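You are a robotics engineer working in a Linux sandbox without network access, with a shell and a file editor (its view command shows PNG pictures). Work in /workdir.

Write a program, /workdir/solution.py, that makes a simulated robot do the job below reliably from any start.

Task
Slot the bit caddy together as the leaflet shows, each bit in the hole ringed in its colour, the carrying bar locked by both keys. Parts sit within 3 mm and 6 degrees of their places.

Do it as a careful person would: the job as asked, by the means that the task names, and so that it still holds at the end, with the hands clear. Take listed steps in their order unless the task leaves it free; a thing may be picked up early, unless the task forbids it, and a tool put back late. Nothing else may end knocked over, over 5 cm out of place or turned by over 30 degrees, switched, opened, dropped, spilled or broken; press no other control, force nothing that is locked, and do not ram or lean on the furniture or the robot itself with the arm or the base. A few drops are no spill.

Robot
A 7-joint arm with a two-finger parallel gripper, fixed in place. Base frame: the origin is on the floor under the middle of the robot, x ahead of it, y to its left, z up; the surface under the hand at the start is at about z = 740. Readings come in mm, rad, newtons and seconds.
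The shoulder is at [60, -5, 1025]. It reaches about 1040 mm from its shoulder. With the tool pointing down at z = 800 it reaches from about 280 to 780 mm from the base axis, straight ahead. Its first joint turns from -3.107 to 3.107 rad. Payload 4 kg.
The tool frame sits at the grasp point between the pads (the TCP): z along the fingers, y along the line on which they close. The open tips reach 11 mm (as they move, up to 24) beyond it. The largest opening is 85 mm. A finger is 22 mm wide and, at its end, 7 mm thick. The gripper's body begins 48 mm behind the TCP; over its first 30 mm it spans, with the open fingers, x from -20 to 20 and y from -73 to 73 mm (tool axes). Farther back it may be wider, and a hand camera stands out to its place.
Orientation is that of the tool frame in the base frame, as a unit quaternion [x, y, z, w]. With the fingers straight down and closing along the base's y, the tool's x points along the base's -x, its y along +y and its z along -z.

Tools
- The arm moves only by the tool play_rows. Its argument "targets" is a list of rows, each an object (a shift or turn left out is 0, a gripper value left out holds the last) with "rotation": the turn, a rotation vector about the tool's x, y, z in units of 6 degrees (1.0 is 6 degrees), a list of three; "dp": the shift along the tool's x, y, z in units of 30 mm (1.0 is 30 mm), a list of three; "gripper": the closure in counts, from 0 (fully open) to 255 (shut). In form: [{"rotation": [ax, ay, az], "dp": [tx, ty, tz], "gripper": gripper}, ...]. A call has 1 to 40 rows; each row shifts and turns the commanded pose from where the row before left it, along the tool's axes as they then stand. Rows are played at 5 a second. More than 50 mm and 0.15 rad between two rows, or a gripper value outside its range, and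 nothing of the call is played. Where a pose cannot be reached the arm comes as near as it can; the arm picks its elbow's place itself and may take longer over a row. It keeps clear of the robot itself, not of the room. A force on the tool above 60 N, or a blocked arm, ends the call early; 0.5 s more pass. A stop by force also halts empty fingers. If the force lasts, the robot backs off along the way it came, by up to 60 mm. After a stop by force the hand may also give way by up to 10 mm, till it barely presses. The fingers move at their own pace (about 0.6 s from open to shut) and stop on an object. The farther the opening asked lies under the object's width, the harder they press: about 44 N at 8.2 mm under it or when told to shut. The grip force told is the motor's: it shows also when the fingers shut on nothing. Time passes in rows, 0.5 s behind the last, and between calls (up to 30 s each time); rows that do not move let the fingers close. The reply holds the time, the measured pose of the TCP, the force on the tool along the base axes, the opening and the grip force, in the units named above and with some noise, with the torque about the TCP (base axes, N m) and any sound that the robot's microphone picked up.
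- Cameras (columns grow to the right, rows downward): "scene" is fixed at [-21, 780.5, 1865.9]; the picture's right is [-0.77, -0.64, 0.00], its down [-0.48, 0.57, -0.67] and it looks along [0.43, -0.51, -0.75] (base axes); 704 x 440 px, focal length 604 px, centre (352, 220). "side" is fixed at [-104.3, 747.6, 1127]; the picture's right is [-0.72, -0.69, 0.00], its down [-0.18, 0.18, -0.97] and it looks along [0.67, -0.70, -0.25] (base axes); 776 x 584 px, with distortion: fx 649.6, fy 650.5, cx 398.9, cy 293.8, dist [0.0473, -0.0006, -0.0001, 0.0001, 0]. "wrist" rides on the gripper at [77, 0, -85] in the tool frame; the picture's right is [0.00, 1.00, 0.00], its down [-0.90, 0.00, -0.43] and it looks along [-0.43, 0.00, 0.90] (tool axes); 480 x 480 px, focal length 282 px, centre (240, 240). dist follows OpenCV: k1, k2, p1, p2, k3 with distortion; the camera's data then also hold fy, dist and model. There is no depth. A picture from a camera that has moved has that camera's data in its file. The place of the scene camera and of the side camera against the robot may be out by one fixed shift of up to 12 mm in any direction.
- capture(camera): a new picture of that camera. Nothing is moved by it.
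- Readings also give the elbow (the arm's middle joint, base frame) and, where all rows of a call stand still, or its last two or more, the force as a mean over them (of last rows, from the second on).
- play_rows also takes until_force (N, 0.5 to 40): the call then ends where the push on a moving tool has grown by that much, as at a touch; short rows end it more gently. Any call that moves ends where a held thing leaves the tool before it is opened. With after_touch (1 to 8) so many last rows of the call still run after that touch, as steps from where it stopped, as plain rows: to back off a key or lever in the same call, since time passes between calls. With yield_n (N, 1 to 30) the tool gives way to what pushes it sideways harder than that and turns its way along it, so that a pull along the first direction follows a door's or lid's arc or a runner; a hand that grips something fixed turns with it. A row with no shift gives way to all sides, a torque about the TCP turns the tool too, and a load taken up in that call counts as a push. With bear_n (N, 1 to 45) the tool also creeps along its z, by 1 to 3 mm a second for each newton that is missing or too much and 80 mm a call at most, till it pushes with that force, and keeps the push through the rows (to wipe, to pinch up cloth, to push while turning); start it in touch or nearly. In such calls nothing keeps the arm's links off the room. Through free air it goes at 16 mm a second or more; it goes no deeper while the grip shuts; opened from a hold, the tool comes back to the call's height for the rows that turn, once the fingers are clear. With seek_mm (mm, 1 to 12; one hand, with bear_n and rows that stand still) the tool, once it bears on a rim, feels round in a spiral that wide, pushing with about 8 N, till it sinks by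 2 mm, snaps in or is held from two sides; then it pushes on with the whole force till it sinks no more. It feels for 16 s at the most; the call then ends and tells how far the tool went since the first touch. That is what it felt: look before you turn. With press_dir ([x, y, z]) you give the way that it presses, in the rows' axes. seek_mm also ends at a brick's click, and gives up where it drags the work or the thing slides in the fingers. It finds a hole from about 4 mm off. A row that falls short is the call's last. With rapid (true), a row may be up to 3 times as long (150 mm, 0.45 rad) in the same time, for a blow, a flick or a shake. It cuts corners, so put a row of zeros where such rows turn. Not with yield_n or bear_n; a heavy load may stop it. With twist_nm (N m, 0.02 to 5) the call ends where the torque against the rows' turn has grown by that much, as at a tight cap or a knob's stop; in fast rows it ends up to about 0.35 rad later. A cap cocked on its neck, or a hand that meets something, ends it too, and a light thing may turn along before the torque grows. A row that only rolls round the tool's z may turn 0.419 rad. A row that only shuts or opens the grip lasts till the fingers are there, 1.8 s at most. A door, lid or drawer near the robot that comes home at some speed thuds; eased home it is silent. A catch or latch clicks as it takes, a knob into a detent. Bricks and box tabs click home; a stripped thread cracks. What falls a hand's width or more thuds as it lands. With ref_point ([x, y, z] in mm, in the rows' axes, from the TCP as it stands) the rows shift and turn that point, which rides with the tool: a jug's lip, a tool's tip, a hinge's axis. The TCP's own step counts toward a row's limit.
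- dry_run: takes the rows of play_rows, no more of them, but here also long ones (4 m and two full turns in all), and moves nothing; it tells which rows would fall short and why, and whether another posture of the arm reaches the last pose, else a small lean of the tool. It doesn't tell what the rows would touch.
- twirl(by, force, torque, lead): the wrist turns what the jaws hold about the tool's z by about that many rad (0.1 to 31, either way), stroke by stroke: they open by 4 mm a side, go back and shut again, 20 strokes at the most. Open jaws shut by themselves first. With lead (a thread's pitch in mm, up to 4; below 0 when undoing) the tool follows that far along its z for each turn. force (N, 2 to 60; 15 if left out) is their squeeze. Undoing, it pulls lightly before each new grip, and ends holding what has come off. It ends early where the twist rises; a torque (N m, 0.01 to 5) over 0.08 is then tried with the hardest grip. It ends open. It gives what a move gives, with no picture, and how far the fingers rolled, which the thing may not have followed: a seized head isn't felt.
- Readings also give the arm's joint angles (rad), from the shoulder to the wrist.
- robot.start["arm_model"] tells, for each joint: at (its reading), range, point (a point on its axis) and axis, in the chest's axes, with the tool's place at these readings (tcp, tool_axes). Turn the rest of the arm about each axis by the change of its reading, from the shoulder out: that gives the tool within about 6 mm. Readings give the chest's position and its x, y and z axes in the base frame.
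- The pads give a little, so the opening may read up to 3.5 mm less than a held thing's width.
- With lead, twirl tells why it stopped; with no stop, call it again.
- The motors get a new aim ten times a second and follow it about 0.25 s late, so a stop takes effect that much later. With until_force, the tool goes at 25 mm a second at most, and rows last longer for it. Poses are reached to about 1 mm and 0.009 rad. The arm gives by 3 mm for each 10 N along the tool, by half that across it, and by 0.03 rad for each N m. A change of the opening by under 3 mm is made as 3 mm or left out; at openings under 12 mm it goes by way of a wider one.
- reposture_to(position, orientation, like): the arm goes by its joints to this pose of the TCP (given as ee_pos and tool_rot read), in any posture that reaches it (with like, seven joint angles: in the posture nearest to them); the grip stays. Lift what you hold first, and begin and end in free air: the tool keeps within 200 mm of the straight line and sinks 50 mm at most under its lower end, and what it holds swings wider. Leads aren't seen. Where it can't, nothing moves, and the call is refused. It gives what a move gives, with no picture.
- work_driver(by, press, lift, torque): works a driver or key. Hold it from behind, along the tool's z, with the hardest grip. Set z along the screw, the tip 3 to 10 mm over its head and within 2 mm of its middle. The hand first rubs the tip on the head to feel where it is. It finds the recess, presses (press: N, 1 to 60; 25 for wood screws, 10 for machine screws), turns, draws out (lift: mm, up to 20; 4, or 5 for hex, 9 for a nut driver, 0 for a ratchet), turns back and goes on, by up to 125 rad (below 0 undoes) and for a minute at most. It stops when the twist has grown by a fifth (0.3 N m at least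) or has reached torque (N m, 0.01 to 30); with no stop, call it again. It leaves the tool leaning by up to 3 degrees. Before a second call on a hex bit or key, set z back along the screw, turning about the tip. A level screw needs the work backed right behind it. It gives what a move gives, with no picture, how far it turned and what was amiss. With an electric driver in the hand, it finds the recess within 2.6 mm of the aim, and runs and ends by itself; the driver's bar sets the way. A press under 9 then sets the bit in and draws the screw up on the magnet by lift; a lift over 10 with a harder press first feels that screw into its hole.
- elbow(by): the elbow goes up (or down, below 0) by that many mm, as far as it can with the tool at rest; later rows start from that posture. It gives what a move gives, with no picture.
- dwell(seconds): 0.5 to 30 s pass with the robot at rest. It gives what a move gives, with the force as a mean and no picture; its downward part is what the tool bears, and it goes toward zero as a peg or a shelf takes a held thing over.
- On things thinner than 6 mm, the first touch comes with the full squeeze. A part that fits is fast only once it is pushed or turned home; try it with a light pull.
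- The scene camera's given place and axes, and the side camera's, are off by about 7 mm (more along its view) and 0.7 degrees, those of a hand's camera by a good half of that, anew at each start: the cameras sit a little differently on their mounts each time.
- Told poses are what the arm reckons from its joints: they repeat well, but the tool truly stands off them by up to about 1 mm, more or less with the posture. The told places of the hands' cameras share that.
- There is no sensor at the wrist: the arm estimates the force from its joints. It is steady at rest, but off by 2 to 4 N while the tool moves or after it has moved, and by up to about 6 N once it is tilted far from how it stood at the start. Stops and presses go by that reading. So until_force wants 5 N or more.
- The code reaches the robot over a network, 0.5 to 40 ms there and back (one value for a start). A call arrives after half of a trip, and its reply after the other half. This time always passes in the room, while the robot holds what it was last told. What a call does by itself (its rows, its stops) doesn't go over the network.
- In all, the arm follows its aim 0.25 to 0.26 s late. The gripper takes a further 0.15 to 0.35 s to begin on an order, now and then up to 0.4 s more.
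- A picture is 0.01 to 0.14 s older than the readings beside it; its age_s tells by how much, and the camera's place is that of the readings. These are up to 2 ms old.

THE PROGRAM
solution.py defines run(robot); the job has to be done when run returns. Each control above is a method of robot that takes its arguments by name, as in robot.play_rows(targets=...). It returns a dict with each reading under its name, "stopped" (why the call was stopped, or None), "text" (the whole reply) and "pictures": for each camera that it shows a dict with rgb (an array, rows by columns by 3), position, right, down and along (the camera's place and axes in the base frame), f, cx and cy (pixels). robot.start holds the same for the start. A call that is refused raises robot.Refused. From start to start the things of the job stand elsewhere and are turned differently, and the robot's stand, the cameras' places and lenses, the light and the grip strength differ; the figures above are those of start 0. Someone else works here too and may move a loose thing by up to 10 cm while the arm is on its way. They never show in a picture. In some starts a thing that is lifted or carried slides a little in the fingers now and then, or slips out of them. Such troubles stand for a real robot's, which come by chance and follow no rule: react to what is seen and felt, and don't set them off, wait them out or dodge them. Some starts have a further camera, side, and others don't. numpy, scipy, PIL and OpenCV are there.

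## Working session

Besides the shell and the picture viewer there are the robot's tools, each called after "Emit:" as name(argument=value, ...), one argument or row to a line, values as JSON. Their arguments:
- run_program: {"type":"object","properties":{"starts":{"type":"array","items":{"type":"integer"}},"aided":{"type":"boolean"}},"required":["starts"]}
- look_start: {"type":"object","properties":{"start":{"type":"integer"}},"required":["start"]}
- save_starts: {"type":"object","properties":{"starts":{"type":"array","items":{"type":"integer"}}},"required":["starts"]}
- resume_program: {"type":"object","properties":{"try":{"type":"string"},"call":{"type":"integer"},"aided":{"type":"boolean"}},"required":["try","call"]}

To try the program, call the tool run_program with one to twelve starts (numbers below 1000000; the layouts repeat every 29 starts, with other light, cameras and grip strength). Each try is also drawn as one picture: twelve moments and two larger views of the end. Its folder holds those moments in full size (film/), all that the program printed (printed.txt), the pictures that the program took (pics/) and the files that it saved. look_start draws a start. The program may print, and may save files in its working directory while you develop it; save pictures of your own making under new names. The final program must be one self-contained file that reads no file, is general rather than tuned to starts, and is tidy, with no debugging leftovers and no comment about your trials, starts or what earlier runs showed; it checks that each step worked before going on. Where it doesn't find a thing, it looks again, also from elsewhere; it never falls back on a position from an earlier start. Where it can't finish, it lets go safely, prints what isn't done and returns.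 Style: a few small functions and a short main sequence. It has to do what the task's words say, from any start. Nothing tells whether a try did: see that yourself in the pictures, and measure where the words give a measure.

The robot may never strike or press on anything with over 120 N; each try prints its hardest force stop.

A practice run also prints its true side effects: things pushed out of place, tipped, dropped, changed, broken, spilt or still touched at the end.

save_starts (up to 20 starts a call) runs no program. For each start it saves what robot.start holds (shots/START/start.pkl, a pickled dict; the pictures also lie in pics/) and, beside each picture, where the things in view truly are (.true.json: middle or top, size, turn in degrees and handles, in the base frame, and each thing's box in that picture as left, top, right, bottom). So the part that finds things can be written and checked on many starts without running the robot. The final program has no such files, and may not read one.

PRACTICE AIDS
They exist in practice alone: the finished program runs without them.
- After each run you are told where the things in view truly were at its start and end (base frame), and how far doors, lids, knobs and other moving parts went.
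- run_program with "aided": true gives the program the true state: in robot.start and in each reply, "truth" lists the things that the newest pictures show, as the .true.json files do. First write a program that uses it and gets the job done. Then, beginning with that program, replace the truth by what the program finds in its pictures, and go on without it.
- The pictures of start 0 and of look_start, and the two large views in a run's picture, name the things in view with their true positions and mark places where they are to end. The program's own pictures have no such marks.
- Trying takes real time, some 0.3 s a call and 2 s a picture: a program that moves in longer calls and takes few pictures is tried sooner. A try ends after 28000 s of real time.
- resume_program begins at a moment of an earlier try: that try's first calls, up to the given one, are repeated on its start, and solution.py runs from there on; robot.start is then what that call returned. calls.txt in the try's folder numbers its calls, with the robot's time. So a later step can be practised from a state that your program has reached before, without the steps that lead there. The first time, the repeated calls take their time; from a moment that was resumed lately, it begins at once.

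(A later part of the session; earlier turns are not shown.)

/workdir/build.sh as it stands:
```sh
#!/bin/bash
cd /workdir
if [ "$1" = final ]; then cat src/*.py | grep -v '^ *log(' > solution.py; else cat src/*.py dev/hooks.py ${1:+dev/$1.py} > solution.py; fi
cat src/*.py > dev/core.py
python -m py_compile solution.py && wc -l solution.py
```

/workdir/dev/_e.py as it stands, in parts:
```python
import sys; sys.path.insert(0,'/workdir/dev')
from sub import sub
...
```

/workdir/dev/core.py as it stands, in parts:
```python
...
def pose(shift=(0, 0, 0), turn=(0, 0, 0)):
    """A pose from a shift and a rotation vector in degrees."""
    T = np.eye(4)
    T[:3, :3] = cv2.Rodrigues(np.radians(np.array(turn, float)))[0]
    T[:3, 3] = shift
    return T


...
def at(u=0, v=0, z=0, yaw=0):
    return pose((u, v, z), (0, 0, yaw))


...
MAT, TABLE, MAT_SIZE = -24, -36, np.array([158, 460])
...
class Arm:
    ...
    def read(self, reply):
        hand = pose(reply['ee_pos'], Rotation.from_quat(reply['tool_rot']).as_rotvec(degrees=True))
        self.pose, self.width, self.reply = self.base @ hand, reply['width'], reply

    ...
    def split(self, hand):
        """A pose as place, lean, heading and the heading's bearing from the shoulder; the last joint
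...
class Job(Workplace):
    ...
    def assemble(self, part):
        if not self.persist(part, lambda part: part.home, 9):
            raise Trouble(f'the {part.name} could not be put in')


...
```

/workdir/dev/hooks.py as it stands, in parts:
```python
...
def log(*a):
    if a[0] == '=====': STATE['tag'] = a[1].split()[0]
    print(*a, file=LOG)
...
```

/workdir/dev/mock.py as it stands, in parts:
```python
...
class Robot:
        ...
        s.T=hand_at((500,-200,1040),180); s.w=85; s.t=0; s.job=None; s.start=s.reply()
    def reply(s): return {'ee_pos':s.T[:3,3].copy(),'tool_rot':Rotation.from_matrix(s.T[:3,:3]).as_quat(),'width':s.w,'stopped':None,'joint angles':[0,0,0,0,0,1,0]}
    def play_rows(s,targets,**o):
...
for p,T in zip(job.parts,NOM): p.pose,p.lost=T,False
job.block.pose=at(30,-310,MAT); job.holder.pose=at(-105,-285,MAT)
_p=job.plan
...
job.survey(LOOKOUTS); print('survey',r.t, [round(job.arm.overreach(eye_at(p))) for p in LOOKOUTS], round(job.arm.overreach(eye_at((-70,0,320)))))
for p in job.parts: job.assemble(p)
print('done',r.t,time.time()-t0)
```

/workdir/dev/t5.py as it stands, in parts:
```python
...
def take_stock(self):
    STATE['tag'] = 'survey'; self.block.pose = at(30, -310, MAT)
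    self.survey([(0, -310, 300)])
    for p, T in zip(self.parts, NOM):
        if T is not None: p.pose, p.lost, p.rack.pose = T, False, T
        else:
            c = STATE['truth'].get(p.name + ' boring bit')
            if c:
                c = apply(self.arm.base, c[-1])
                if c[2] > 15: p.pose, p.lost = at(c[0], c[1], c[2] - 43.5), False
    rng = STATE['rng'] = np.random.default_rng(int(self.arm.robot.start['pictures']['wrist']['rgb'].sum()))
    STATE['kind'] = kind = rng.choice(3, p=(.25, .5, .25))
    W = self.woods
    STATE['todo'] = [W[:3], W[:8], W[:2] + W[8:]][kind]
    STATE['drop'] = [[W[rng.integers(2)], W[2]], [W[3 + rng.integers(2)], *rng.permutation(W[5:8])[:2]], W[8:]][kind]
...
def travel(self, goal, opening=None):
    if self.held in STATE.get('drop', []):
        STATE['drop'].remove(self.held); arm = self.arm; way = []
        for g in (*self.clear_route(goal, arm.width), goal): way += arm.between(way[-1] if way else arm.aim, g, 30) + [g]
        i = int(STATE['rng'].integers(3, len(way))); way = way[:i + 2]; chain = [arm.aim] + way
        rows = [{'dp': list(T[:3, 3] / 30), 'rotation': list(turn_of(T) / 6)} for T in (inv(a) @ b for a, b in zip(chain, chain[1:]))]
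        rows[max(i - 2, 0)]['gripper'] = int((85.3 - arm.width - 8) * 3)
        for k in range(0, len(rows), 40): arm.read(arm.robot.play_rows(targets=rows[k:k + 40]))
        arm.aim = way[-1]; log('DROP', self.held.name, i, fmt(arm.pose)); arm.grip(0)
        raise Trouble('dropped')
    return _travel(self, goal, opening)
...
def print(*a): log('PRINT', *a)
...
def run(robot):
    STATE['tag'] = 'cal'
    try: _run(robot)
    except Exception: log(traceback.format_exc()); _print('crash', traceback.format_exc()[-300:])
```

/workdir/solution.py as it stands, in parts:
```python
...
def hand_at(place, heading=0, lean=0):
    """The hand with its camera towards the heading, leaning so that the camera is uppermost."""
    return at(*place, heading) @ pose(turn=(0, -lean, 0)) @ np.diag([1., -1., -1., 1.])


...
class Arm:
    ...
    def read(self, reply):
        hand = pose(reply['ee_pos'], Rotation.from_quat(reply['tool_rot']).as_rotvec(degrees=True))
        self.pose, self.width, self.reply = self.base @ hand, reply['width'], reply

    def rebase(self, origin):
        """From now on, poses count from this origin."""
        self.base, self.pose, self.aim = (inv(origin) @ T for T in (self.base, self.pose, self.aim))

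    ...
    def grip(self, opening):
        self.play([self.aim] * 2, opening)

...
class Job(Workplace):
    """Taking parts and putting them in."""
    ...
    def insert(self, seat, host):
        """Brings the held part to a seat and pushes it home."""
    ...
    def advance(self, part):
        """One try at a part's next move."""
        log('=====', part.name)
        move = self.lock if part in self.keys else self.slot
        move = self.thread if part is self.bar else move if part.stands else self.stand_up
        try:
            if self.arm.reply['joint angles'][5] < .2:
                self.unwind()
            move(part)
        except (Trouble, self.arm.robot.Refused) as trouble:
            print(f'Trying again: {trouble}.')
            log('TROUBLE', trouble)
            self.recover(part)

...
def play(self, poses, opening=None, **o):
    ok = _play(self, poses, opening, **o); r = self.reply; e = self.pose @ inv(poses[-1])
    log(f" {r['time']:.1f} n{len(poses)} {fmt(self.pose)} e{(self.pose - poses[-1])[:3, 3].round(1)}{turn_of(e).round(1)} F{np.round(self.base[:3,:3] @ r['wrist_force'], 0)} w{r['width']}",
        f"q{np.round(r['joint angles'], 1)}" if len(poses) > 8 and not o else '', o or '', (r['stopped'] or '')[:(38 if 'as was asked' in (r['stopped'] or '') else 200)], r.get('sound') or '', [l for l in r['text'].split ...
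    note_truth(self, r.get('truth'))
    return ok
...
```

```bash
cd /workdir; python - <<'E'
s=open('dev/mock.py').read()
s=s.replace("job.holder.pose=at(-105,-285,MAT)","core.likeness=lambda v,t,o,p,b: np.ones(len(p))*.9\nfor p in job.woods: p.rack.pose=p.pose")
s=s.replace("for p in job.parts: job.assemble(p)","for p in job.parts:\n    if p is job.parts[5]: p.pose=at(0,-20,44.5,10)@pose(turn=(-90,0,0))@pose(-p.shape.middle)\n    job.assemble(p)")
s=s.replace("def reply(s): return {","def reply(s): return {'time':s.t,")
open('dev/mock.py','w').write(s)
E
OMP_NUM_THREADS=1 python dev/mock.py 0 2>&1 | cut -c1-170 | grep -v "^=====" | sed -n '1p;7,10p;19,40p'; python - <<'E'
import re,glob
# false force stops during pecks in earlier runs
n=t=0
for f in glob.glob('/workdir/runs/01[67]_start*/log.txt'):
    for l in open(f):
        m=re.search(r"e\[([^\]]*)\].*'until_force': (7|12)\} stopped",l)
        if m:
            t+=1; e=list(map(float,m.group(1).split()))
            if max(map(abs,e))>19: n+=1; print(f[-16:-8],l[:110].strip())
print(n,t)
E
```

```text
survey 34.39999999999996 [-140, -41, -161, -286, -385, -235, -241, -394, -306, -176, -62, -165] -373
  plan 1.1 w 9 [-4.3  0.  54. ] [ 0.17  0.   -0.98] src [133.  -4.  30.  10.  -0.  90.   3.] dst [-0. -4. 34. 10. -0. 90.  4.] 20
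  plan 1.5 w 9 [-4.3  0.  43. ] [ 0.17  0.   -0.98] src [ 70. 306.  19.  10.  -0.  90.  32.] dst [-56.  -4.  43.  10.  -0.  90.   5.] 20
  plan 1.5 w 9 [-4.3  0.  43. ] [ 0.17  0.   -0.98] src [ 70. 306.  19.  10.  -0.  90.  32.] dst [-56.  -4.  43.  10.  -0.  90.   5.] 20
  plan 1.7 w 9 [-4.3  0.  43. ] [ 0.17  0.   -0.98] src [130. 306.  19.  10.  -0.  90.  29.] dst [56. -4. 43. 10. -0. 90.  4.] 20
  plan 2.8 w 9 [-25.3   0.   43. ] [ 0.17  0.   -0.98] src [-80. 262.  19.   0. -10.   0.  36.] dst [-25.   0.  43.   0. -10.   0.   5.] 20
  plan 4.1 w 9 [-29.4   0.   43.8] [ 0.34  0.   -0.94] src [-84. 315.  20.   0. -20.   0.  41.] dst [-29.  56.  44.   0. -20.   0.  12.] 20
  plan 4.1 w 9 [-29.4   0.   43.8] [ 0.34  0.   -0.94] src [-84. 315.  20.   0. -20.   0.  41.] dst [-29.  56.  44.   0. -20.   0.  12.] 20
  plan 2.2 w 35.0 [ 0.   0.  85.3] [ 0.  0. -1.] src [  65. -341.   61.    0.   -0.  -30.  -28.] dst [ 28. -84.  65.   0.  -0.  60.  -5.] 20
  plan 2.2 w 35.0 [ 0.   0.  85.3] [ 0.  0. -1.] src [  65. -341.   61.    0.   -0.  -30.  -28.] dst [ 28. -84.  65.   0.  -0.  60.  -5.] 20
  plan 2.1 w 30 [ 0.   0.  85.7] [ 0.  0. -1.] src [  -5. -279.   62.    0.   -0.  -30.  -26.] dst [ 28. -28.  66.   0.  -0.   0.   1.] 20
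  plan 2.1 w 30 [ 0.   0.  85.7] [ 0.  0. -1.] src [  -5. -279.   62.    0.   -0.  -30.  -26.] dst [ 28. -28.  66.   0.  -0.   0.   1.] 20
  plan 1.1 w 26 [ 0.  0. 86.] [ 0.  0. -1.] src [  65. -217.   62.    0.   -0.  -15.  -18.] dst [28. 28. 66.  0. -0.  0.  7.] 20
  plan 1.1 w 26 [ 0.  0. 86.] [ 0.  0. -1.] src [  65. -217.   62.    0.   -0.  -15.  -18.] dst [28. 28. 66.  0. -0.  0.  7.] 20
  plan 1.4 w 22 [ 0.   0.  86.3] [ 0.  0. -1.] src [  -5. -403.   62.    0.   -0.  -30.  -37.] dst [ 28.  84.  66.   0.  -0. -75.  13.] 20
  plan 1.4 w 22 [ 0.   0.  86.3] [ 0.  0. -1.] src [  -5. -403.   62.    0.   -0.  -30.  -37.] dst [ 28.  84.  66.   0.  -0. -75.  13.] 20
  plan 1.5 w 20 [ 0.   0.  86.3] [ 0.  0. -1.] src [  -5. -217.   62.    0.   -0.    0.  -20.] dst [-28. -84.  66.   0.  -0.  90.  -5.] 20
  plan 1.5 w 20 [ 0.   0.  86.3] [ 0.  0. -1.] src [  -5. -217.   62.    0.   -0.    0.  -20.] dst [-28. -84.  66.   0.  -0.  90.  -5.] 20
  plan 1.4 w 18 [ 0.   0.  86.4] [ 0.  0. -1.] src [  65. -403.   62.    0.   -0.  -30.  -33.] dst [-28. -28.  66.   0.  -0.   0.   1.] 20
  plan 1.4 w 18 [ 0.   0.  86.4] [ 0.  0. -1.] src [  65. -403.   62.    0.   -0.  -30.  -33.] dst [-28. -28.  66.   0.  -0.   0.   1.] 20
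  plan 1.2 w 15.0 [ 0.   0.  86.5] [ 0.  0. -1.] src [  -5. -341.   62.    0.   -0.  -30.  -32.] dst [-28.  28.  66.   0.  -0.   0.   8.] 20
  plan 1.2 w 15.0 [ 0.   0.  86.5] [ 0.  0. -1.] src [  -5. -341.   62.    0.   -0.  -30.  -32.] dst [-28.  28.  66.   0.  -0.   0.   8.] 20
  plan 1.1 w 12 [ 0.   0.  86.5] [ 0.  0. -1.] src [  65. -279.   62.    0.   -0.  -30.  -23.] dst [-28.  84.  66.   0.  -0. -90.  15.] 20
  plan 1.1 w 12 [ 0.   0.  86.5] [ 0.  0. -1.] src [  65. -279.   62.    0.   -0.  -30.  -23.] dst [-28.  84.  66.   0.  -0. -90.  15.] 20
  plan 2.1 w 20 [-32.2   0.   20.6] [ 0.5  -0.   -0.87] src [-133.   32.    7.  -30.    0.   90.   11.] dst [  -0. -144.  112.   30.   -0.  -90.  -12.] 149.5
  plan 2.1 w 20 [-32.2   0.   20.6] [ 0.5  -0.   -0.87] src [-133.   32.    7.  -30.    0.   90.   11.] dst [  -0. -144.  112.   30.   -0.  -90.  -12.] 149.5
  plan 1.0 w 20 [69.7  0.  20.7] [ 0.42 -0.   -0.91] src [  0. -42. 112.  25.   0. -90.  -0.] dst [  0.  70. 112.  25.  -0. -90.  13.] 37.5
start306 1461.5 n10 [58.9 -3.6 62.8] e[ 0.9  0.4 24.1][ 0.2 -0.1  0.1] F[-0. -1.  1.] w8.8  {'until_force': 12} stoppe
start296 1067.3 n6 [   7.6 -265.5   90.7] e[ 0.4 -0.  20.6][-0.1  0.3 -0. ] F[ 0. -1. -0.] w17.8  {'until_force': 12}
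start295 888.0 n7 [   7.2 -263.9   90.1] e[ 0.9  0.7 20.1][ 0.1 -0.1 -0.1] F[ 2. -0.  2.] w17.6  {'until_force': 12} s
start314 406.9 n23 [  -3.  -112.4  155.2] e[ 1.4 -0.4 39.7][ 0.2 -0.1  0.1] F[ 0. -0.  2.] w8.8  {'until_force': 12} s
start314 410.4 n23 [  -3.  -112.2  154.3] e[ 1.4 -0.4 38.8][-0.1 -0.3  0.1] F[-0. -0.  2.] w8.8  {'until_force': 12} s
start314 413.4 n22 [  -0.7 -112.1  153.2] e[ 3.7 -0.3 37.7][ 0.1 -0.4  0.1] F[-1. -2.  3.] w8.8  {'until_force': 12} s
start314 416.3 n22 [   2.1 -112.3  152.1] e[ 6.5 -0.5 36.6][ 0.2 -0.9  0. ] F[-1. -0.  2.] w8.8  {'until_force': 12} s
start314 419.1 n21 [  -3.  -112.1  152.6] e[ 1.4 -0.3 37.1][ 0.  -0.3 -0. ] F[-0. -1.  2.] w8.8  {'until_force': 12} s
start314 422.6 n22 [  -1.7 -112.6  151.8] e[ 3.4 -0.7 36.3][ 0.  -0.6 -0.1] F[-1. -1.  3.] w8.8  {'until_force': 12} s
start314 425.8 n21 [   1.7 -112.9  150.6] e[ 6.4 -0.4 35.1][ 0.1 -1.3 -0.1] F[ 1. -0.  2.] w8.8  {'until_force': 12} s
start314 428.5 n21 [  -3.9 -111.6  152.5] e[ 1.2  0.1 37. ][ 0.  -0.5 -0.1] F[ 0. -0.  1.] w8.8  {'until_force': 12} s
start314 431.3 n21 [  -0.5 -111.8  151.5] e[ 3.8  0.1 36. ][ 0.1 -0.8  0.1] F[-2. -0.  0.] w8.8  {'until_force': 12} s
start314 434.1 n21 [   0.2 -111.3  151.3] e[ 4.9 -0.2 35.8][-0.1 -0.9  0. ] F[ 1. -1.  2.] w8.8  {'until_force': 12} s
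start314 437.1 n21 [   1.8 -112.4  151. ] e[ 5.7  0.1 35.5][ 0.  -1.1  0. ] F[-1. -2.  3.] w8.8  {'until_force': 12} s
start314 440.0 n21 [  -3.8 -113.   150.5] e[ 0.9 -0.5 35. ][ 0.1 -0.4 -0.1] F[ 1. -0. -0.] w8.8  {'until_force': 12} s
start314 454.9 n20 [-59.8 371.1 128.9] e[ 0.6  1.1 22.5][-0.  0. -0.] F[-1. -0.  1.] w8.8  {'until_force': 12} stopped
start314 458.6 n14 [-59.6 371.  129.1] e[ 0.8  1.  22.7][-0.1  0.  -0.1] F[ 0. -1. -0.] w8.8  {'until_force': 12} stop
start314 461.5 n14 [-59.8 370.9 129. ] e[ 0.6  0.9 22.6][-0.1 -0.1 -0.1] F[ 0. -3.  2.] w8.8  {'until_force': 12} stop
start314 464.6 n14 [-60.  370.7 128.8] e[ 0.4  0.7 22.4][-0.1  0.  -0.1] F[-0. -1.  1.] w8.8  {'until_force': 12} stop
start314 467.7 n14 [-59.6 370.5 128.9] e[ 1.   0.7 22.5][-0.1  0.  -0.1] F[-1. -1.  2.] w8.8  {'until_force': 12} stop
start314 471.3 n14 [-60.5 371.1 128.7] e[ 0.5  0.7 22.3][-0.1 -0.1 -0.1] F[-2. -2.  2.] w8.8  {'until_force': 12} stop
start314 474.2 n14 [-59.1 370.3 128.7] e[ 0.9  0.9 22.3][ 0.2  0.2 -0.1] F[-2. -1.  1.] w8.8  {'until_force': 12} stop
start314 477.1 n14 [-60.7 369.9 128.8] e[ 0.3  0.3 22.4][ 0.2  0.2 -0.1] F[-1.  1.  2.] w8.8  {'until_force': 12} stop
start314 480.1 n14 [-59.  370.1 128.5] e[ 1.   0.7 22.1][-0.3 -0.   0. ] F[-2.  0.  2.] w8.8  {'until_force': 12} stop
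start314 483.1 n14 [-59.8 370.  128.7] e[ 1.   0.6 22.3][-0.  -0.3 -0. ] F[-1. -1.  1.] w8.8  {'until_force': 12} stop
start314 486.2 n14 [-59.7 370.  128.8] e[ 0.3  0.6 22.4][ 0.2  0.1 -0. ] F[-1. -1.  0.] w8.8  {'until_force': 12} stop
start314 489.4 n14 [-59.9 370.  128.5] e[ 0.9  0.6 22.1][ 0.3 -0.2 -0. ] F[-0. -2.  2.] w8.8  {'until_force': 12} stop
start316 661.6 n8 [ 70.9 305.5  34. ] e[ 0.6  0.6 19.3][ 0.2 -0.2 -0.1] F[-1.  1.  1.] w8.9  {'until_force': 12} stopp
28 313
```

Emit:
run_program(
  starts=[322,326,329,336,337,338,339,340,341],
  aided=true,
)

```text
start 322: the program crashed; ended at 8 s after 2 calls; force stops 0; side effects: none; picture: runs/018_start322/film.png
truly, at the start (base frame, mm): gable end middle [95.0, 605.0, 826.0], turned 45.0 degrees; long side rail middle [265.0, 612.0, 772.0], turned -45.0 degrees; gable end middle [134.0, 566.0, 826.0], turned 45.0 degrees; long side rail middle [308.0, 654.0, 772.0], turned -45.0 degrees; tenoned rail middle [529.0, 437.0, 782.0], turned -45.0 degrees; cross divider middle [173.0, 527.0, 772.0], turned 45.0 degrees; cross divider middle [211.0, 489.0, 772.0], turned 45.0 degrees; cross divider middle [248.0, 452.0, 772.0], turned 45.0 degrees; white boring bit middle [678.0, 192.0, 795.0], turned -45.0 degrees; yellow boring bit middle [672.0, 98.0, 795.0], turned -45.0 degrees; orange boring bit middle [766.0, 104.0, 795.0], turned -45.0 degrees; red boring bit middle [585.0, 186.0, 795.0], turned -45.0 degrees; green boring bit middle [665.0, 55.0, 760.0], turned -137.0 degrees; blue boring bit middle [692.0, 277.0, 760.0], turned -88.0 degrees; purple boring bit middle [570.0, 131.0, 762.0], turned 41.0 degrees; black boring bit middle [776.0, 214.0, 757.0], turned -2.0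 degrees
truly, at the end (base frame, mm): gable end middle [95.0, 605.0, 826.0], turned 45.0 degrees; long side rail middle [265.0, 612.0, 772.0], turned -45.0 degrees; gable end middle [134.0, 566.0, 826.0], turned 45.0 degrees; long side rail middle [308.0, 654.0, 772.0], turned -45.0 degrees; tenoned rail middle [529.0, 437.0, 782.0], turned -45.0 degrees; cross divider middle [173.0, 527.0, 772.0], turned 45.0 degrees; cross divider middle [211.0, 489.0, 772.0], turned 45.0 degrees; cross divider middle [248.0, 452.0, 772.0], turned 45.0 degrees; white boring bit middle [678.0, 192.0, 795.0], turned -45.0 degrees; yellow boring bit middle [672.0, 98.0, 795.0], turned -45.0 degrees; orange boring bit middle [766.0, 104.0, 795.0], turned -45.0 degrees; red boring bit middle [585.0, 186.0, 795.0], turned -45.0 degrees; green boring bit middle [665.0, 55.0, 760.0], turned -137.0 degrees; blue boring bit middle [692.0, 277.0, 760.0], turned -88.0 degrees; purple boring bit middle [570.0, 131.0, 762.0], turned 41.0 degrees; black boring bit middle [776.0, 214.0, 757.0], turned -2.0 degrees
Traceback (most recent call last):
  File "solution.py", line 1676, in run
    try: _run(robot)
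         ~~~~^^^^^^^
  File "solution.py", line 1572, in run
    job.find_plate()
    ~~~~~~~~~~~~~~^^
  File "solution.py", line 1128, in find_plate
    log('plate', camera, score, vec(place))
    ~~~^^^^^^^^^^^^^^^^^^^^^^^^^^^^^^^^^^^^
  File "solution.py", line 1589, in log
    print(*a, file=LOG)
    ~~~~~^^^^^^^^^^^^^^
TypeError: print() got an unexpected keyword argument 'file'

During handling of the above exception, another exception occurred:

Traceback (most recent call last):
  File "solution.py", line 1677, in run
    except Exception: log(traceback.format_exc()); _print('crash', traceback.format_exc()[-300:])
                      ~~~^^^^^^^^^^^^^^^^^^^^^^^^
  File "solution.py", line 1589, in log
    print(*a, file=LOG)
    ~~~~~^^^^^^^^^^^^^^
TypeError: print() got an unexpected keyword argument 'file'

start 326: the program crashed; ended at 8 s after 2 calls; force stops 0; side effects: none; picture: runs/018_start326/film.png
truly, at the start (base frame, mm): gable end middle [569.0, -60.0, 826.0], turned -45.0 degrees; long side rail middle [576.0, -230.0, 772.0], turned -135.0 degrees; gable end middle [530.0, -99.0, 826.0], turned -45.0 degrees; long side rail middle [619.0, -272.0, 772.0], turned -135.0 degrees; tenoned rail middle [402.0, -494.0, 782.0], turned -135.0 degrees; cross divider middle [491.0, -138.0, 772.0], turned -45.0 degrees; cross divider middle [454.0, -175.0, 772.0], turned -45.0 degrees; cross divider middle [416.0, -213.0, 772.0], turned -45.0 degrees; white boring bit middle [156.0, -643.0, 795.0], turned -135.0 degrees; yellow boring bit middle [63.0, -637.0, 795.0], turned -135.0 degrees; orange boring bit middle [68.0, -730.0, 795.0], turned -135.0 degrees; red boring bit middle [150.0, -549.0, 795.0], turned -135.0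 degrees; green boring bit middle [-2.0, -709.0, 760.0], turned -133.0 degrees; blue boring bit middle [200.0, -599.0, 795.0], turned -135.0 degrees; purple boring bit middle [67.0, -563.0, 762.0], turned -40.0 degrees; black boring bit middle [180.0, -730.0, 757.0], turned 5.0 degrees
truly, at the end (base frame, mm): gable end middle [569.0, -60.0, 826.0], turned -45.0 degrees; long side rail middle [576.0, -230.0, 772.0], turned -135.0 degrees; gable end middle [530.0, -99.0, 826.0], turned -45.0 degrees; long side rail middle [619.0, -272.0, 772.0], turned -135.0 degrees; tenoned rail middle [402.0, -494.0, 782.0], turned -135.0 degrees; cross divider middle [491.0, -138.0, 772.0], turned -45.0 degrees; cross divider middle [454.0, -175.0, 772.0], turned -45.0 degrees; cross divider middle [416.0, -213.0, 772.0], turned -45.0 degrees; white boring bit middle [156.0, -643.0, 795.0], turned -135.0 degrees; yellow boring bit middle [63.0, -637.0, 795.0], turned -135.0 degrees; orange boring bit middle [68.0, -730.0, 795.0], turned -135.0 degrees; red boring bit middle [150.0, -549.0, 795.0], turned -135.0 degrees; green boring bit middle [-2.0, -709.0, 760.0], turned -133.0 degrees; blue boring bit middle [200.0, -599.0, 795.0], turned -135.0 degrees; purple boring bit middle [67.0, -563.0, 762.0], turned -40.0 degrees; black boring bit middle [180.0, -730.0, 757.0], turned 5.0 degrees
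Traceback (most recent call last):
  File "solution.py", line 1676, in run
    try: _run(robot)
         ~~~~^^^^^^^
  File "solution.py", line 1572, in run
    job.find_plate()
    ~~~~~~~~~~~~~~^^
  File "solution.py", line 1128, in find_plate
    log('plate', camera, score, vec(place))
    ~~~^^^^^^^^^^^^^^^^^^^^^^^^^^^^^^^^^^^^
  File "solution.py", line 1589, in log
    print(*a, file=LOG)
    ~~~~~^^^^^^^^^^^^^^
TypeError: print() got an unexpected keyword argument 'file'

During handling of the above exception, another exception occurred:

Traceback (most recent call last):
  File "solution.py", line 1677, in run
    except Exception: log(traceback.format_exc()); _print('crash', traceback.format_exc()[-300:])
                      ~~~^^^^^^^^^^^^^^^^^^^^^^^^
  File "solution.py", line 1589, in log
    print(*a, file=LOG)
    ~~~~~^^^^^^^^^^^^^^
TypeError: print() got an unexpected keyword argument 'file'

start 329: the program crashed; ended at 8 s after 2 calls; force stops 0; side effects: none; picture: runs/018_start329/film.png
truly, at the start (base frame, mm): gable end middle [495.0, 460.0, 826.0], turned 0.0 degrees; long side rail middle [620.0, 345.0, 772.0], turned -90.0 degrees; gable end middle [495.0, 405.0, 826.0], turned 0.0 degrees; long side rail middle [680.0, 345.0, 772.0], turned -90.0 degrees; tenoned rail middle [683.0, 35.0, 782.0], turned -90.0 degrees; cross divider middle [495.0, 350.0, 772.0], turned 0.0 degrees; cross divider middle [495.0, 297.0, 772.0], turned 0.0 degrees; cross divider middle [495.0, 244.0, 772.0], turned 0.0 degrees; white boring bit middle [615.0, -244.0, 795.0], turned -90.0 degrees; yellow boring bit middle [545.0, -306.0, 795.0], turned -90.0 degrees; orange boring bit middle [615.0, -368.0, 795.0], turned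 -90.0 degrees; red boring bit middle [545.0, -182.0, 795.0], turned -90.0 degrees; green boring bit middle [474.0, -409.0, 760.0], turned -82.0 degrees; blue boring bit middle [710.0, -213.0, 783.0], turned -27.0 degrees; purple boring bit middle [545.0, -244.0, 795.0], turned -90.0 degrees; black boring bit middle [615.0, -306.0, 795.0], turned -90.0 degrees
truly, at the end (base frame, mm): gable end middle [495.0, 460.0, 826.0], turned 0.0 degrees; long side rail middle [620.0, 345.0, 772.0], turned -90.0 degrees; gable end middle [495.0, 405.0, 826.0], turned 0.0 degrees; long side rail middle [680.0, 345.0, 772.0], turned -90.0 degrees; tenoned rail middle [683.0, 35.0, 782.0], turned -90.0 degrees; cross divider middle [495.0, 350.0, 772.0], turned 0.0 degrees; cross divider middle [495.0, 297.0, 772.0], turned 0.0 degrees; cross divider middle [495.0, 244.0, 772.0], turned 0.0 degrees; white boring bit middle [615.0, -244.0, 795.0], turned -90.0 degrees; yellow boring bit middle [545.0, -306.0, 795.0], turned -90.0 degrees; orange boring bit middle [615.0, -368.0, 795.0], turned -90.0 degrees; red boring bit middle [545.0, -182.0, 795.0], turned -90.0 degrees; green boring bit middle [474.0, -409.0, 760.0], turned -82.0 degrees; blue boring bit middle [710.0, -213.0, 783.0], turned -27.0 degrees; purple boring bit middle [545.0, -244.0, 795.0], turned -90.0 degrees; black boring bit middle [615.0, -306.0, 795.0], turned -90.0 degrees
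Traceback (most recent call last):
  File "solution.py", line 1676, in run
    try: _run(robot)
         ~~~~^^^^^^^
  File "solution.py", line 1572, in run
    job.find_plate()
    ~~~~~~~~~~~~~~^^
  File "solution.py", line 1128, in find_plate
    log('plate', camera, score, vec(place))
    ~~~^^^^^^^^^^^^^^^^^^^^^^^^^^^^^^^^^^^^
  File "solution.py", line 1589, in log
    print(*a, file=LOG)
    ~~~~~^^^^^^^^^^^^^^
TypeError: print() got an unexpected keyword argument 'file'

During handling of the above exception, another exception occurred:

Traceback (most recent call last):
  File "solution.py", line 1677, in run
    except Exception: log(traceback.format_exc()); _print('crash', traceback.format_exc()[-300:])
                      ~~~^^^^^^^^^^^^^^^^^^^^^^^^
  File "solution.py", line 1589, in log
    print(*a, file=LOG)
    ~~~~~^^^^^^^^^^^^^^
TypeError: print() got an unexpected keyword argument 'file'

start 336: the program crashed; ended at 6 s after 2 calls; force stops 0; side effects: none; picture: runs/018_start336/film.png
truly, at the start (base frame, mm): gable end middle [131.0, 569.0, 826.0], turned 45.0 degrees; long side rail middle [301.0, 576.0, 772.0], turned -45.0 degrees; gable end middle [170.0, 530.0, 826.0], turned 45.0 degrees; long side rail middle [343.0, 619.0, 772.0], turned -45.0 degrees; tenoned rail middle [564.0, 402.0, 782.0], turned -45.0 degrees; cross divider middle [209.0, 491.0, 772.0], turned 45.0 degrees; cross divider middle [246.0, 454.0, 772.0], turned 45.0 degrees; cross divider middle [284.0, 416.0, 772.0], turned 45.0 degrees; white boring bit middle [713.0, 156.0, 795.0], turned -45.0 degrees; yellow boring bit middle [708.0, 63.0, 795.0], turned -45.0 degrees; orange boring bit middle [801.0, 69.0, 795.0], turned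 -45.0 degrees; red boring bit middle [620.0, 151.0, 795.0], turned -45.0 degrees; green boring bit middle [765.0, -29.0, 758.0], turned -122.0 degrees; blue boring bit middle [733.0, 229.0, 761.0], turned 62.0 degrees; purple boring bit middle [656.0, 68.0, 762.0], turned -130.0 degrees; black boring bit middle [824.0, 174.0, 757.0], turned 12.0 degrees
truly, at the end (base frame, mm): gable end middle [131.0, 569.0, 826.0], turned 45.0 degrees; long side rail middle [301.0, 576.0, 772.0], turned -45.0 degrees; gable end middle [170.0, 530.0, 826.0], turned 45.0 degrees; long side rail middle [343.0, 619.0, 772.0], turned -45.0 degrees; tenoned rail middle [564.0, 402.0, 782.0], turned -45.0 degrees; cross divider middle [209.0, 491.0, 772.0], turned 45.0 degrees; cross divider middle [246.0, 454.0, 772.0], turned 45.0 degrees; cross divider middle [284.0, 416.0, 772.0], turned 45.0 degrees; white boring bit middle [713.0, 156.0, 795.0], turned -45.0 degrees; yellow boring bit middle [708.0, 63.0, 795.0], turned -45.0 degrees; orange boring bit middle [801.0, 69.0, 795.0], turned -45.0 degrees; red boring bit middle [620.0, 151.0, 795.0], turned -45.0 degrees; green boring bit middle [765.0, -29.0, 758.0], turned -122.0 degrees; blue boring bit middle [733.0, 229.0, 761.0], turned 62.0 degrees; purple boring bit middle [656.0, 68.0, 762.0], turned -130.0 degrees; black boring bit middle [824.0, 174.0, 757.0], turned 12.0 degrees
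Traceback (most recent call last):
  File "solution.py", line 1676, in run
    try: _run(robot)
         ~~~~^^^^^^^
  File "solution.py", line 1572, in run
    job.find_plate()
    ~~~~~~~~~~~~~~^^
  File "solution.py", line 1128, in find_plate
    log('plate', camera, score, vec(place))
    ~~~^^^^^^^^^^^^^^^^^^^^^^^^^^^^^^^^^^^^
  File "solution.py", line 1589, in log
    print(*a, file=LOG)
    ~~~~~^^^^^^^^^^^^^^
TypeError: print() got an unexpected keyword argument 'file'

During handling of the above exception, another exception occurred:

Traceback (most recent call last):
  File "solution.py", line 1677, in run
    except Exception: log(traceback.format_exc()); _print('crash', traceback.format_exc()[-300:])
                      ~~~^^^^^^^^^^^^^^^^^^^^^^^^
  File "solution.py", line 1589, in log
    print(*a, file=LOG)
    ~~~~~^^^^^^^^^^^^^^
TypeError: print() got an unexpected keyword argument 'file'

start 337: the program crashed; ended at 8 s after 2 calls; force stops 0; side effects: none; picture: runs/018_start337/film.png
truly, at the start (base frame, mm): gable end middle [495.0, 510.0, 826.0], turned 0.0 degrees; long side rail middle [620.0, 395.0, 772.0], turned -90.0 degrees; gable end middle [495.0, 455.0, 826.0], turned 0.0 degrees; long side rail middle [680.0, 395.0, 772.0], turned -90.0 degrees; tenoned rail middle [683.0, 85.0, 782.0], turned -90.0 degrees; cross divider middle [495.0, 400.0, 772.0], turned 0.0 degrees; cross divider middle [495.0, 347.0, 772.0], turned 0.0 degrees; cross divider middle [495.0, 294.0, 772.0], turned 0.0 degrees; white boring bit middle [615.0, -194.0, 795.0], turned -90.0 degrees; yellow boring bit middle [545.0, -256.0, 795.0], turned -90.0 degrees; orange boring bit middle [615.0, -318.0, 795.0], turned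 -90.0 degrees; red boring bit middle [545.0, -132.0, 795.0], turned -90.0 degrees; green boring bit middle [475.0, -361.0, 760.0], turned 102.0 degrees; blue boring bit middle [666.0, -145.0, 761.0], turned 7.0 degrees; purple boring bit middle [545.0, -194.0, 795.0], turned -90.0 degrees; black boring bit middle [640.0, -248.0, 795.0], turned -78.0 degrees
truly, at the end (base frame, mm): gable end middle [495.0, 510.0, 826.0], turned 0.0 degrees; long side rail middle [620.0, 395.0, 772.0], turned -90.0 degrees; gable end middle [495.0, 455.0, 826.0], turned 0.0 degrees; long side rail middle [680.0, 395.0, 772.0], turned -90.0 degrees; tenoned rail middle [683.0, 85.0, 782.0], turned -90.0 degrees; cross divider middle [495.0, 400.0, 772.0], turned 0.0 degrees; cross divider middle [495.0, 347.0, 772.0], turned 0.0 degrees; cross divider middle [495.0, 294.0, 772.0], turned 0.0 degrees; white boring bit middle [615.0, -194.0, 795.0], turned -90.0 degrees; yellow boring bit middle [545.0, -256.0, 795.0], turned -90.0 degrees; orange boring bit middle [615.0, -318.0, 795.0], turned -90.0 degrees; red boring bit middle [545.0, -132.0, 795.0], turned -90.0 degrees; green boring bit middle [475.0, -361.0, 760.0], turned 102.0 degrees; blue boring bit middle [666.0, -145.0, 761.0], turned 7.0 degrees; purple boring bit middle [545.0, -194.0, 795.0], turned -90.0 degrees; black boring bit middle [640.0, -248.0, 795.0], turned -78.0 degrees
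Traceback (most recent call last):
  File "solution.py", line 1676, in run
    try: _run(robot)
         ~~~~^^^^^^^
  File "solution.py", line 1572, in run
    job.find_plate()
    ~~~~~~~~~~~~~~^^
  File "solution.py", line 1128, in find_plate
    log('plate', camera, score, vec(place))
    ~~~^^^^^^^^^^^^^^^^^^^^^^^^^^^^^^^^^^^^
  File "solution.py", line 1589, in log
    print(*a, file=LOG)
    ~~~~~^^^^^^^^^^^^^^
TypeError: print() got an unexpected keyword argument 'file'

During handling of the above exception, another exception occurred:

Traceback (most recent call last):
  File "solution.py", line 1677, in run
    except Exception: log(traceback.format_exc()); _print('crash', traceback.format_exc()[-300:])
                      ~~~^^^^^^^^^^^^^^^^^^^^^^^^
  File "solution.py", line 1589, in log
    print(*a, file=LOG)
    ~~~~~^^^^^^^^^^^^^^
TypeError: print() got an unexpected keyword argument 'file'

start 338: the program crashed; ended at 8 s after 2 calls; force stops 0; side effects: none; picture: runs/018_start338/film.png
truly, at the start (base frame, mm): gable end middle [495.0, 410.0, 826.0], turned 0.0 degrees; long side rail middle [620.0, 295.0, 772.0], turned -90.0 degrees; gable end middle [495.0, 355.0, 826.0], turned 0.0 degrees; long side rail middle [680.0, 295.0, 772.0], turned -90.0 degrees; tenoned rail middle [683.0, -15.0, 782.0], turned -90.0 degrees; cross divider middle [495.0, 300.0, 772.0], turned 0.0 degrees; cross divider middle [495.0, 247.0, 772.0], turned 0.0 degrees; cross divider middle [495.0, 194.0, 772.0], turned 0.0 degrees; white boring bit middle [615.0, -294.0, 795.0], turned -90.0 degrees; yellow boring bit middle [545.0, -356.0, 795.0], turned -90.0 degrees; orange boring bit middle [617.0, -416.0, 796.0], turned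 -93.0 degrees; red boring bit middle [545.0, -232.0, 795.0], turned -90.0 degrees; green boring bit middle [591.0, -463.0, 768.0], turned -117.0 degrees; blue boring bit middle [676.0, -213.0, 761.0], turned 13.0 degrees; purple boring bit middle [513.0, -312.0, 762.0], turned -173.0 degrees; black boring bit middle [668.0, -327.0, 764.0], turned 35.0 degrees
truly, at the end (base frame, mm): gable end middle [495.0, 410.0, 826.0], turned 0.0 degrees; long side rail middle [620.0, 295.0, 772.0], turned -90.0 degrees; gable end middle [495.0, 355.0, 826.0], turned 0.0 degrees; long side rail middle [680.0, 295.0, 772.0], turned -90.0 degrees; tenoned rail middle [683.0, -15.0, 782.0], turned -90.0 degrees; cross divider middle [495.0, 300.0, 772.0], turned 0.0 degrees; cross divider middle [495.0, 247.0, 772.0], turned 0.0 degrees; cross divider middle [495.0, 194.0, 772.0], turned 0.0 degrees; white boring bit middle [615.0, -294.0, 795.0], turned -90.0 degrees; yellow boring bit middle [545.0, -356.0, 795.0], turned -90.0 degrees; orange boring bit middle [617.0, -416.0, 796.0], turned -93.0 degrees; red boring bit middle [545.0, -232.0, 795.0], turned -90.0 degrees; green boring bit middle [591.0, -463.0, 768.0], turned -117.0 degrees; blue boring bit middle [676.0, -213.0, 761.0], turned 13.0 degrees; purple boring bit middle [513.0, -312.0, 762.0], turned -173.0 degrees; black boring bit middle [668.0, -327.0, 764.0], turned 35.0 degrees
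Traceback (most recent call last):
  File "solution.py", line 1676, in run
    try: _run(robot)
         ~~~~^^^^^^^
  File "solution.py", line 1572, in run
    job.find_plate()
    ~~~~~~~~~~~~~~^^
  File "solution.py", line 1128, in find_plate
    log('plate', camera, score, vec(place))
    ~~~^^^^^^^^^^^^^^^^^^^^^^^^^^^^^^^^^^^^
  File "solution.py", line 1589, in log
    print(*a, file=LOG)
    ~~~~~^^^^^^^^^^^^^^
TypeError: print() got an unexpected keyword argument 'file'

During handling of the above exception, another exception occurred:

Traceback (most recent call last):
  File "solution.py", line 1677, in run
    except Exception: log(traceback.format_exc()); _print('crash', traceback.format_exc()[-300:])
                      ~~~^^^^^^^^^^^^^^^^^^^^^^^^
  File "solution.py", line 1589, in log
    print(*a, file=LOG)
    ~~~~~^^^^^^^^^^^^^^
TypeError: print() got an unexpected keyword argument 'file'

start 339: the program crashed; ended at 8 s after 2 calls; force stops 0; side effects: none; picture: runs/018_start339/film.png
truly, at the start (base frame, mm): gable end middle [445.0, 360.0, 826.0], turned 0.0 degrees; long side rail middle [570.0, 245.0, 772.0], turned -90.0 degrees; gable end middle [445.0, 305.0, 826.0], turned 0.0 degrees; long side rail middle [630.0, 245.0, 772.0], turned -90.0 degrees; tenoned rail middle [633.0, -65.0, 782.0], turned -90.0 degrees; cross divider middle [445.0, 250.0, 772.0], turned 0.0 degrees; cross divider middle [445.0, 197.0, 772.0], turned 0.0 degrees; cross divider middle [445.0, 144.0, 772.0], turned 0.0 degrees; white boring bit middle [565.0, -344.0, 795.0], turned -90.0 degrees; yellow boring bit middle [495.0, -406.0, 795.0], turned -90.0 degrees; orange boring bit middle [565.0, -468.0, 795.0], turned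 -90.0 degrees; red boring bit middle [495.0, -282.0, 795.0], turned -90.0 degrees; green boring bit middle [550.0, -569.0, 748.0], turned -64.0 degrees; blue boring bit middle [627.0, -252.0, 761.0], turned -125.0 degrees; purple boring bit middle [446.0, -335.0, 762.0], turned -164.0 degrees; black boring bit middle [635.0, -417.0, 762.0], turned -55.0 degrees
truly, at the end (base frame, mm): gable end middle [445.0, 360.0, 826.0], turned 0.0 degrees; long side rail middle [570.0, 245.0, 772.0], turned -90.0 degrees; gable end middle [445.0, 305.0, 826.0], turned 0.0 degrees; long side rail middle [630.0, 245.0, 772.0], turned -90.0 degrees; tenoned rail middle [633.0, -65.0, 782.0], turned -90.0 degrees; cross divider middle [445.0, 250.0, 772.0], turned 0.0 degrees; cross divider middle [445.0, 197.0, 772.0], turned 0.0 degrees; cross divider middle [445.0, 144.0, 772.0], turned 0.0 degrees; white boring bit middle [565.0, -344.0, 795.0], turned -90.0 degrees; yellow boring bit middle [495.0, -406.0, 795.0], turned -90.0 degrees; orange boring bit middle [565.0, -468.0, 795.0], turned -90.0 degrees; red boring bit middle [495.0, -282.0, 795.0], turned -90.0 degrees; green boring bit middle [550.0, -569.0, 748.0], turned -64.0 degrees; blue boring bit middle [627.0, -252.0, 761.0], turned -125.0 degrees; purple boring bit middle [446.0, -335.0, 762.0], turned -164.0 degrees; black boring bit middle [635.0, -417.0, 762.0], turned -55.0 degrees
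Traceback (most recent call last):
  File "solution.py", line 1676, in run
    try: _run(robot)
         ~~~~^^^^^^^
  File "solution.py", line 1572, in run
    job.find_plate()
    ~~~~~~~~~~~~~~^^
  File "solution.py", line 1128, in find_plate
    log('plate', camera, score, vec(place))
    ~~~^^^^^^^^^^^^^^^^^^^^^^^^^^^^^^^^^^^^
  File "solution.py", line 1589, in log
    print(*a, file=LOG)
    ~~~~~^^^^^^^^^^^^^^
TypeError: print() got an unexpected keyword argument 'file'

During handling of the above exception, another exception occurred:

Traceback (most recent call last):
  File "solution.py", line 1677, in run
    except Exception: log(traceback.format_exc()); _print('crash', traceback.format_exc()[-300:])
                      ~~~^^^^^^^^^^^^^^^^^^^^^^^^
  File "solution.py", line 1589, in log
    print(*a, file=LOG)
    ~~~~~^^^^^^^^^^^^^^
TypeError: print() got an unexpected keyword argument 'file'

start 340: the program crashed; ended at 9 s after 2 calls; force stops 0; side effects: none; picture: runs/018_start340/film.png
truly, at the start (base frame, mm): gable end middle [545.0, 460.0, 826.0], turned 0.0 degrees; long side rail middle [670.0, 345.0, 772.0], turned -90.0 degrees; gable end middle [545.0, 405.0, 826.0], turned 0.0 degrees; long side rail middle [730.0, 345.0, 772.0], turned -90.0 degrees; tenoned rail middle [733.0, 35.0, 782.0], turned -90.0 degrees; cross divider middle [545.0, 350.0, 772.0], turned 0.0 degrees; cross divider middle [545.0, 297.0, 772.0], turned 0.0 degrees; cross divider middle [545.0, 244.0, 772.0], turned 0.0 degrees; white boring bit middle [665.0, -244.0, 795.0], turned -90.0 degrees; yellow boring bit middle [595.0, -306.0, 795.0], turned -90.0 degrees; orange boring bit middle [665.0, -368.0, 795.0], turned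 -90.0 degrees; red boring bit middle [595.0, -182.0, 795.0], turned -90.0 degrees; green boring bit middle [567.0, -414.0, 758.0], turned -149.0 degrees; blue boring bit middle [678.0, -93.0, 779.0], turned 20.0 degrees; purple boring bit middle [569.0, -231.0, 778.0], turned 143.0 degrees; black boring bit middle [665.0, -306.0, 795.0], turned -90.0 degrees
truly, at the end (base frame, mm): gable end middle [545.0, 460.0, 826.0], turned 0.0 degrees; long side rail middle [670.0, 345.0, 772.0], turned -90.0 degrees; gable end middle [545.0, 405.0, 826.0], turned 0.0 degrees; long side rail middle [730.0, 345.0, 772.0], turned -90.0 degrees; tenoned rail middle [733.0, 35.0, 782.0], turned -90.0 degrees; cross divider middle [545.0, 350.0, 772.0], turned 0.0 degrees; cross divider middle [545.0, 297.0, 772.0], turned 0.0 degrees; cross divider middle [545.0, 244.0, 772.0], turned 0.0 degrees; white boring bit middle [665.0, -244.0, 795.0], turned -90.0 degrees; yellow boring bit middle [595.0, -306.0, 795.0], turned -90.0 degrees; orange boring bit middle [665.0, -368.0, 795.0], turned -90.0 degrees; red boring bit middle [595.0, -182.0, 795.0], turned -90.0 degrees; green boring bit middle [567.0, -414.0, 758.0], turned -149.0 degrees; blue boring bit middle [678.0, -93.0, 779.0], turned 20.0 degrees; purple boring bit middle [569.0, -231.0, 778.0], turned 143.0 degrees; black boring bit middle [665.0, -306.0, 795.0], turned -90.0 degrees
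Traceback (most recent call last):
  File "solution.py", line 1676, in run
    try: _run(robot)
         ~~~~^^^^^^^
  File "solution.py", line 1572, in run
    job.find_plate()
    ~~~~~~~~~~~~~~^^
  File "solution.py", line 1128, in find_plate
    log('plate', camera, score, vec(place))
    ~~~^^^^^^^^^^^^^^^^^^^^^^^^^^^^^^^^^^^^
  File "solution.py", line 1589, in log
    print(*a, file=LOG)
    ~~~~~^^^^^^^^^^^^^^
TypeError: print() got an unexpected keyword argument 'file'

During handling of the above exception, another exception occurred:

Traceback (most recent call last):
  File "solution.py", line 1677, in run
    except Exception: log(traceback.format_exc()); _print('crash', traceback.format_exc()[-300:])
                      ~~~^^^^^^^^^^^^^^^^^^^^^^^^
  File "solution.py", line 1589, in log
    print(*a, file=LOG)
    ~~~~~^^^^^^^^^^^^^^
TypeError: print() got an unexpected keyword argument 'file'

start 341: the program crashed; ended at 8 s after 2 calls; force stops 0; side effects: none; picture: runs/018_start341/film.png
truly, at the start (base frame, mm): gable end middle [495.0, 510.0, 826.0], turned 0.0 degrees; long side rail middle [620.0, 395.0, 772.0], turned -90.0 degrees; gable end middle [495.0, 455.0, 826.0], turned 0.0 degrees; long side rail middle [680.0, 395.0, 772.0], turned -90.0 degrees; tenoned rail middle [683.0, 85.0, 782.0], turned -90.0 degrees; cross divider middle [495.0, 400.0, 772.0], turned 0.0 degrees; cross divider middle [495.0, 347.0, 772.0], turned 0.0 degrees; cross divider middle [495.0, 294.0, 772.0], turned 0.0 degrees; white boring bit middle [615.0, -194.0, 795.0], turned -90.0 degrees; yellow boring bit middle [545.0, -256.0, 795.0], turned -90.0 degrees; orange boring bit middle [615.0, -318.0, 795.0], turned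 -90.0 degrees; red boring bit middle [545.0, -132.0, 795.0], turned -90.0 degrees; green boring bit middle [531.0, -458.0, 748.0], turned -121.0 degrees; blue boring bit middle [682.0, -150.0, 761.0], turned -19.0 degrees; purple boring bit middle [545.0, -194.0, 795.0], turned -90.0 degrees; black boring bit middle [731.0, -274.0, 756.0], turned -142.0 degrees
truly, at the end (base frame, mm): gable end middle [495.0, 510.0, 826.0], turned 0.0 degrees; long side rail middle [620.0, 395.0, 772.0], turned -90.0 degrees; gable end middle [495.0, 455.0, 826.0], turned 0.0 degrees; long side rail middle [680.0, 395.0, 772.0], turned -90.0 degrees; tenoned rail middle [683.0, 85.0, 782.0], turned -90.0 degrees; cross divider middle [495.0, 400.0, 772.0], turned 0.0 degrees; cross divider middle [495.0, 347.0, 772.0], turned 0.0 degrees; cross divider middle [495.0, 294.0, 772.0], turned 0.0 degrees; white boring bit middle [615.0, -194.0, 795.0], turned -90.0 degrees; yellow boring bit middle [545.0, -256.0, 795.0], turned -90.0 degrees; orange boring bit middle [615.0, -318.0, 795.0], turned -90.0 degrees; red boring bit middle [545.0, -132.0, 795.0], turned -90.0 degrees; green boring bit middle [531.0, -458.0, 748.0], turned -121.0 degrees; blue boring bit middle [682.0, -150.0, 761.0], turned -19.0 degrees; purple boring bit middle [545.0, -194.0, 795.0], turned -90.0 degrees; black boring bit middle [731.0, -274.0, 756.0], turned -142.0 degrees
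Traceback (most recent call last):
  File "solution.py", line 1676, in run
    try: _run(robot)
         ~~~~^^^^^^^
  File "solution.py", line 1572, in run
    job.find_plate()
    ~~~~~~~~~~~~~~^^
  File "solution.py", line 1128, in find_plate
    log('plate', camera, score, vec(place))
    ~~~^^^^^^^^^^^^^^^^^^^^^^^^^^^^^^^^^^^^
  File "solution.py", line 1589, in log
    print(*a, file=LOG)
    ~~~~~^^^^^^^^^^^^^^
TypeError: print() got an unexpected keyword argument 'file'

During handling of the above exception, another exception occurred:

Traceback (most recent call last):
  File "solution.py", line 1677, in run
    except Exception: log(traceback.format_exc()); _print('crash', traceback.format_exc()[-300:])
                      ~~~^^^^^^^^^^^^^^^^^^^^^^^^
  File "solution.py", line 1589, in log
    print(*a, file=LOG)
    ~~~~~^^^^^^^^^^^^^^
TypeError: print() got an unexpected keyword argument 'file'
```

```bash
cd /workdir
sed -i '/^_print = print$/d; /^def print(\*a)/d; s/_print(/print(/' dev/t5.py; ./build.sh t5
cat > dev/smoke.py <<'E'
"""runs the built solution.py with a fake robot and stubbed vision"""
import sys,os,importlib.util,numpy as np
sys.path.insert(0,'/workdir/dev'); import truth
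os.makedirs('/tmp/smoke',exist_ok=True); os.chdir('/tmp/smoke')
spec=importlib.util.spec_from_file_location('sol','/workdir/solution.py'); S=importlib.util.module_from_spec(spec); spec.loader.exec_module(S)
from scipy.spatial.transform import Rotation
at,pose,MAT=S.at,S.pose,S.MAT; norm=np.linalg.norm
NOM=[at(-55,370,MAT),at(-55,425,MAT),at(133,0,MAT,90),at(70,310,MAT,90),at(130,310,MAT,90),at(-55,209,MAT),at(-55,262,MAT),at(-55,315,MAT)]+[at(*h,MAT) for h in ((65,-341),(-5,-279),(65,-217),(-5,-403),(-5,-217),(65,-403),(-5,-341),(65,-279))]+[at(-133,0,-14,90),at(-105,-250,MAT),at(-105,-320,MAT)]
seed=int(sys.argv[1]); J=[]
class Robot:
    class Refused(Exception): pass
    def __init__(s):
        s.T=S.hand_at((500,-200,1040),180); s.w=85; s.t=0; s.start=s.reply(); s.start['pictures']={'wrist':{'rgb':np.array([seed])}}
    def reply(s): return {'time':s.t,'text':'','wrist_force':np.zeros(3),'ee_pos':s.T[:3,3].copy(),'tool_rot':Rotation.from_matrix(s.T[:3,:3]).as_quat(),'width':s.w,'stopped':None,'joint angles':[0,0,0,0,0,1,0]}
    def play_rows(s,targets,**o):
        assert 1<=len(targets)<=40
        for r in targets:
            assert norm(r['dp'])*30<=50, r
            assert norm(r['rotation'])*6<=8.59, r
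            s.T=s.T@pose(np.array(r['dp'])*30,np.array(r['rotation'])*6); s.t+=.2
            if 'gripper' in r:
                s.w=85.3-r['gripper']/3
                if r['gripper']==255 and J[0].grip and not J[0].held: s.w=J[0].grip.width
        s.t+=.5
        return s.reply()
def find_plate(j):
    J.append(j); o,yaw=truth.kit(seed); j.arm.rebase(at(*o,yaw)); j.arm.white=np.zeros(3); j.arm.look=lambda: None
S.Job.find_plate=find_plate
S.fit=lambda *a,**k: .95; S.likeness=lambda v,t,o,p,b: np.ones(len(p))*.9
def spot_wood(views,t,others,fallen):
    j=J[0]
    if t is j.block: t.pose=at(30,-310,MAT)
    elif fallen and t is not j.bar: t.pose=at(0,0,44.5 if t.name=='divider' else 24.5,70)@pose(turn=(-90,0,0))@pose(-t.shape.middle) if t.name!='key' else at(-125,-180,MAT+4.5,20)@pose(turn=(-90,0,0))@pose(-t.shape.middle)
    else: t.pose=NOM[j.parts.index(t)]
    return .9
def spot_bit(v,t,*a): t.pose=NOM[J[0].parts.index(t)]; return .9
S.spot_wood,S.spot_bit=spot_wood,spot_bit
r=Robot(); S.run(r); print('end',round(r.t),[p.name[:3] for p in J[0].parts if p.home])
E
for s in 0 2 4 3; do OMP_NUM_THREADS=1 python dev/smoke.py $s 2>&1 | tail -4 | cut -c1-200; grep -c DROP /tmp/smoke/log.txt; done
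```

```text
1675 solution.py
Trying again: dropped.
Trying again: dropped.
The caddy is complete.
end 618 ['gab', 'gab', 'ten', 'sid', 'sid', 'div', 'div', 'div']
3
Trying again: dropped.
Trying again: dropped.
The caddy is complete.
end 624 ['gab', 'gab', 'ten', 'sid', 'sid', 'div', 'div', 'div']
3
Trying again: dropped.
Trying again: dropped.
The caddy is complete.
end 412 ['gab', 'gab', 'bar', 'key', 'key']
3
Trying again: dropped.
Trying again: dropped.
The caddy is complete.
end 291 ['gab', 'gab', 'ten']
2
```

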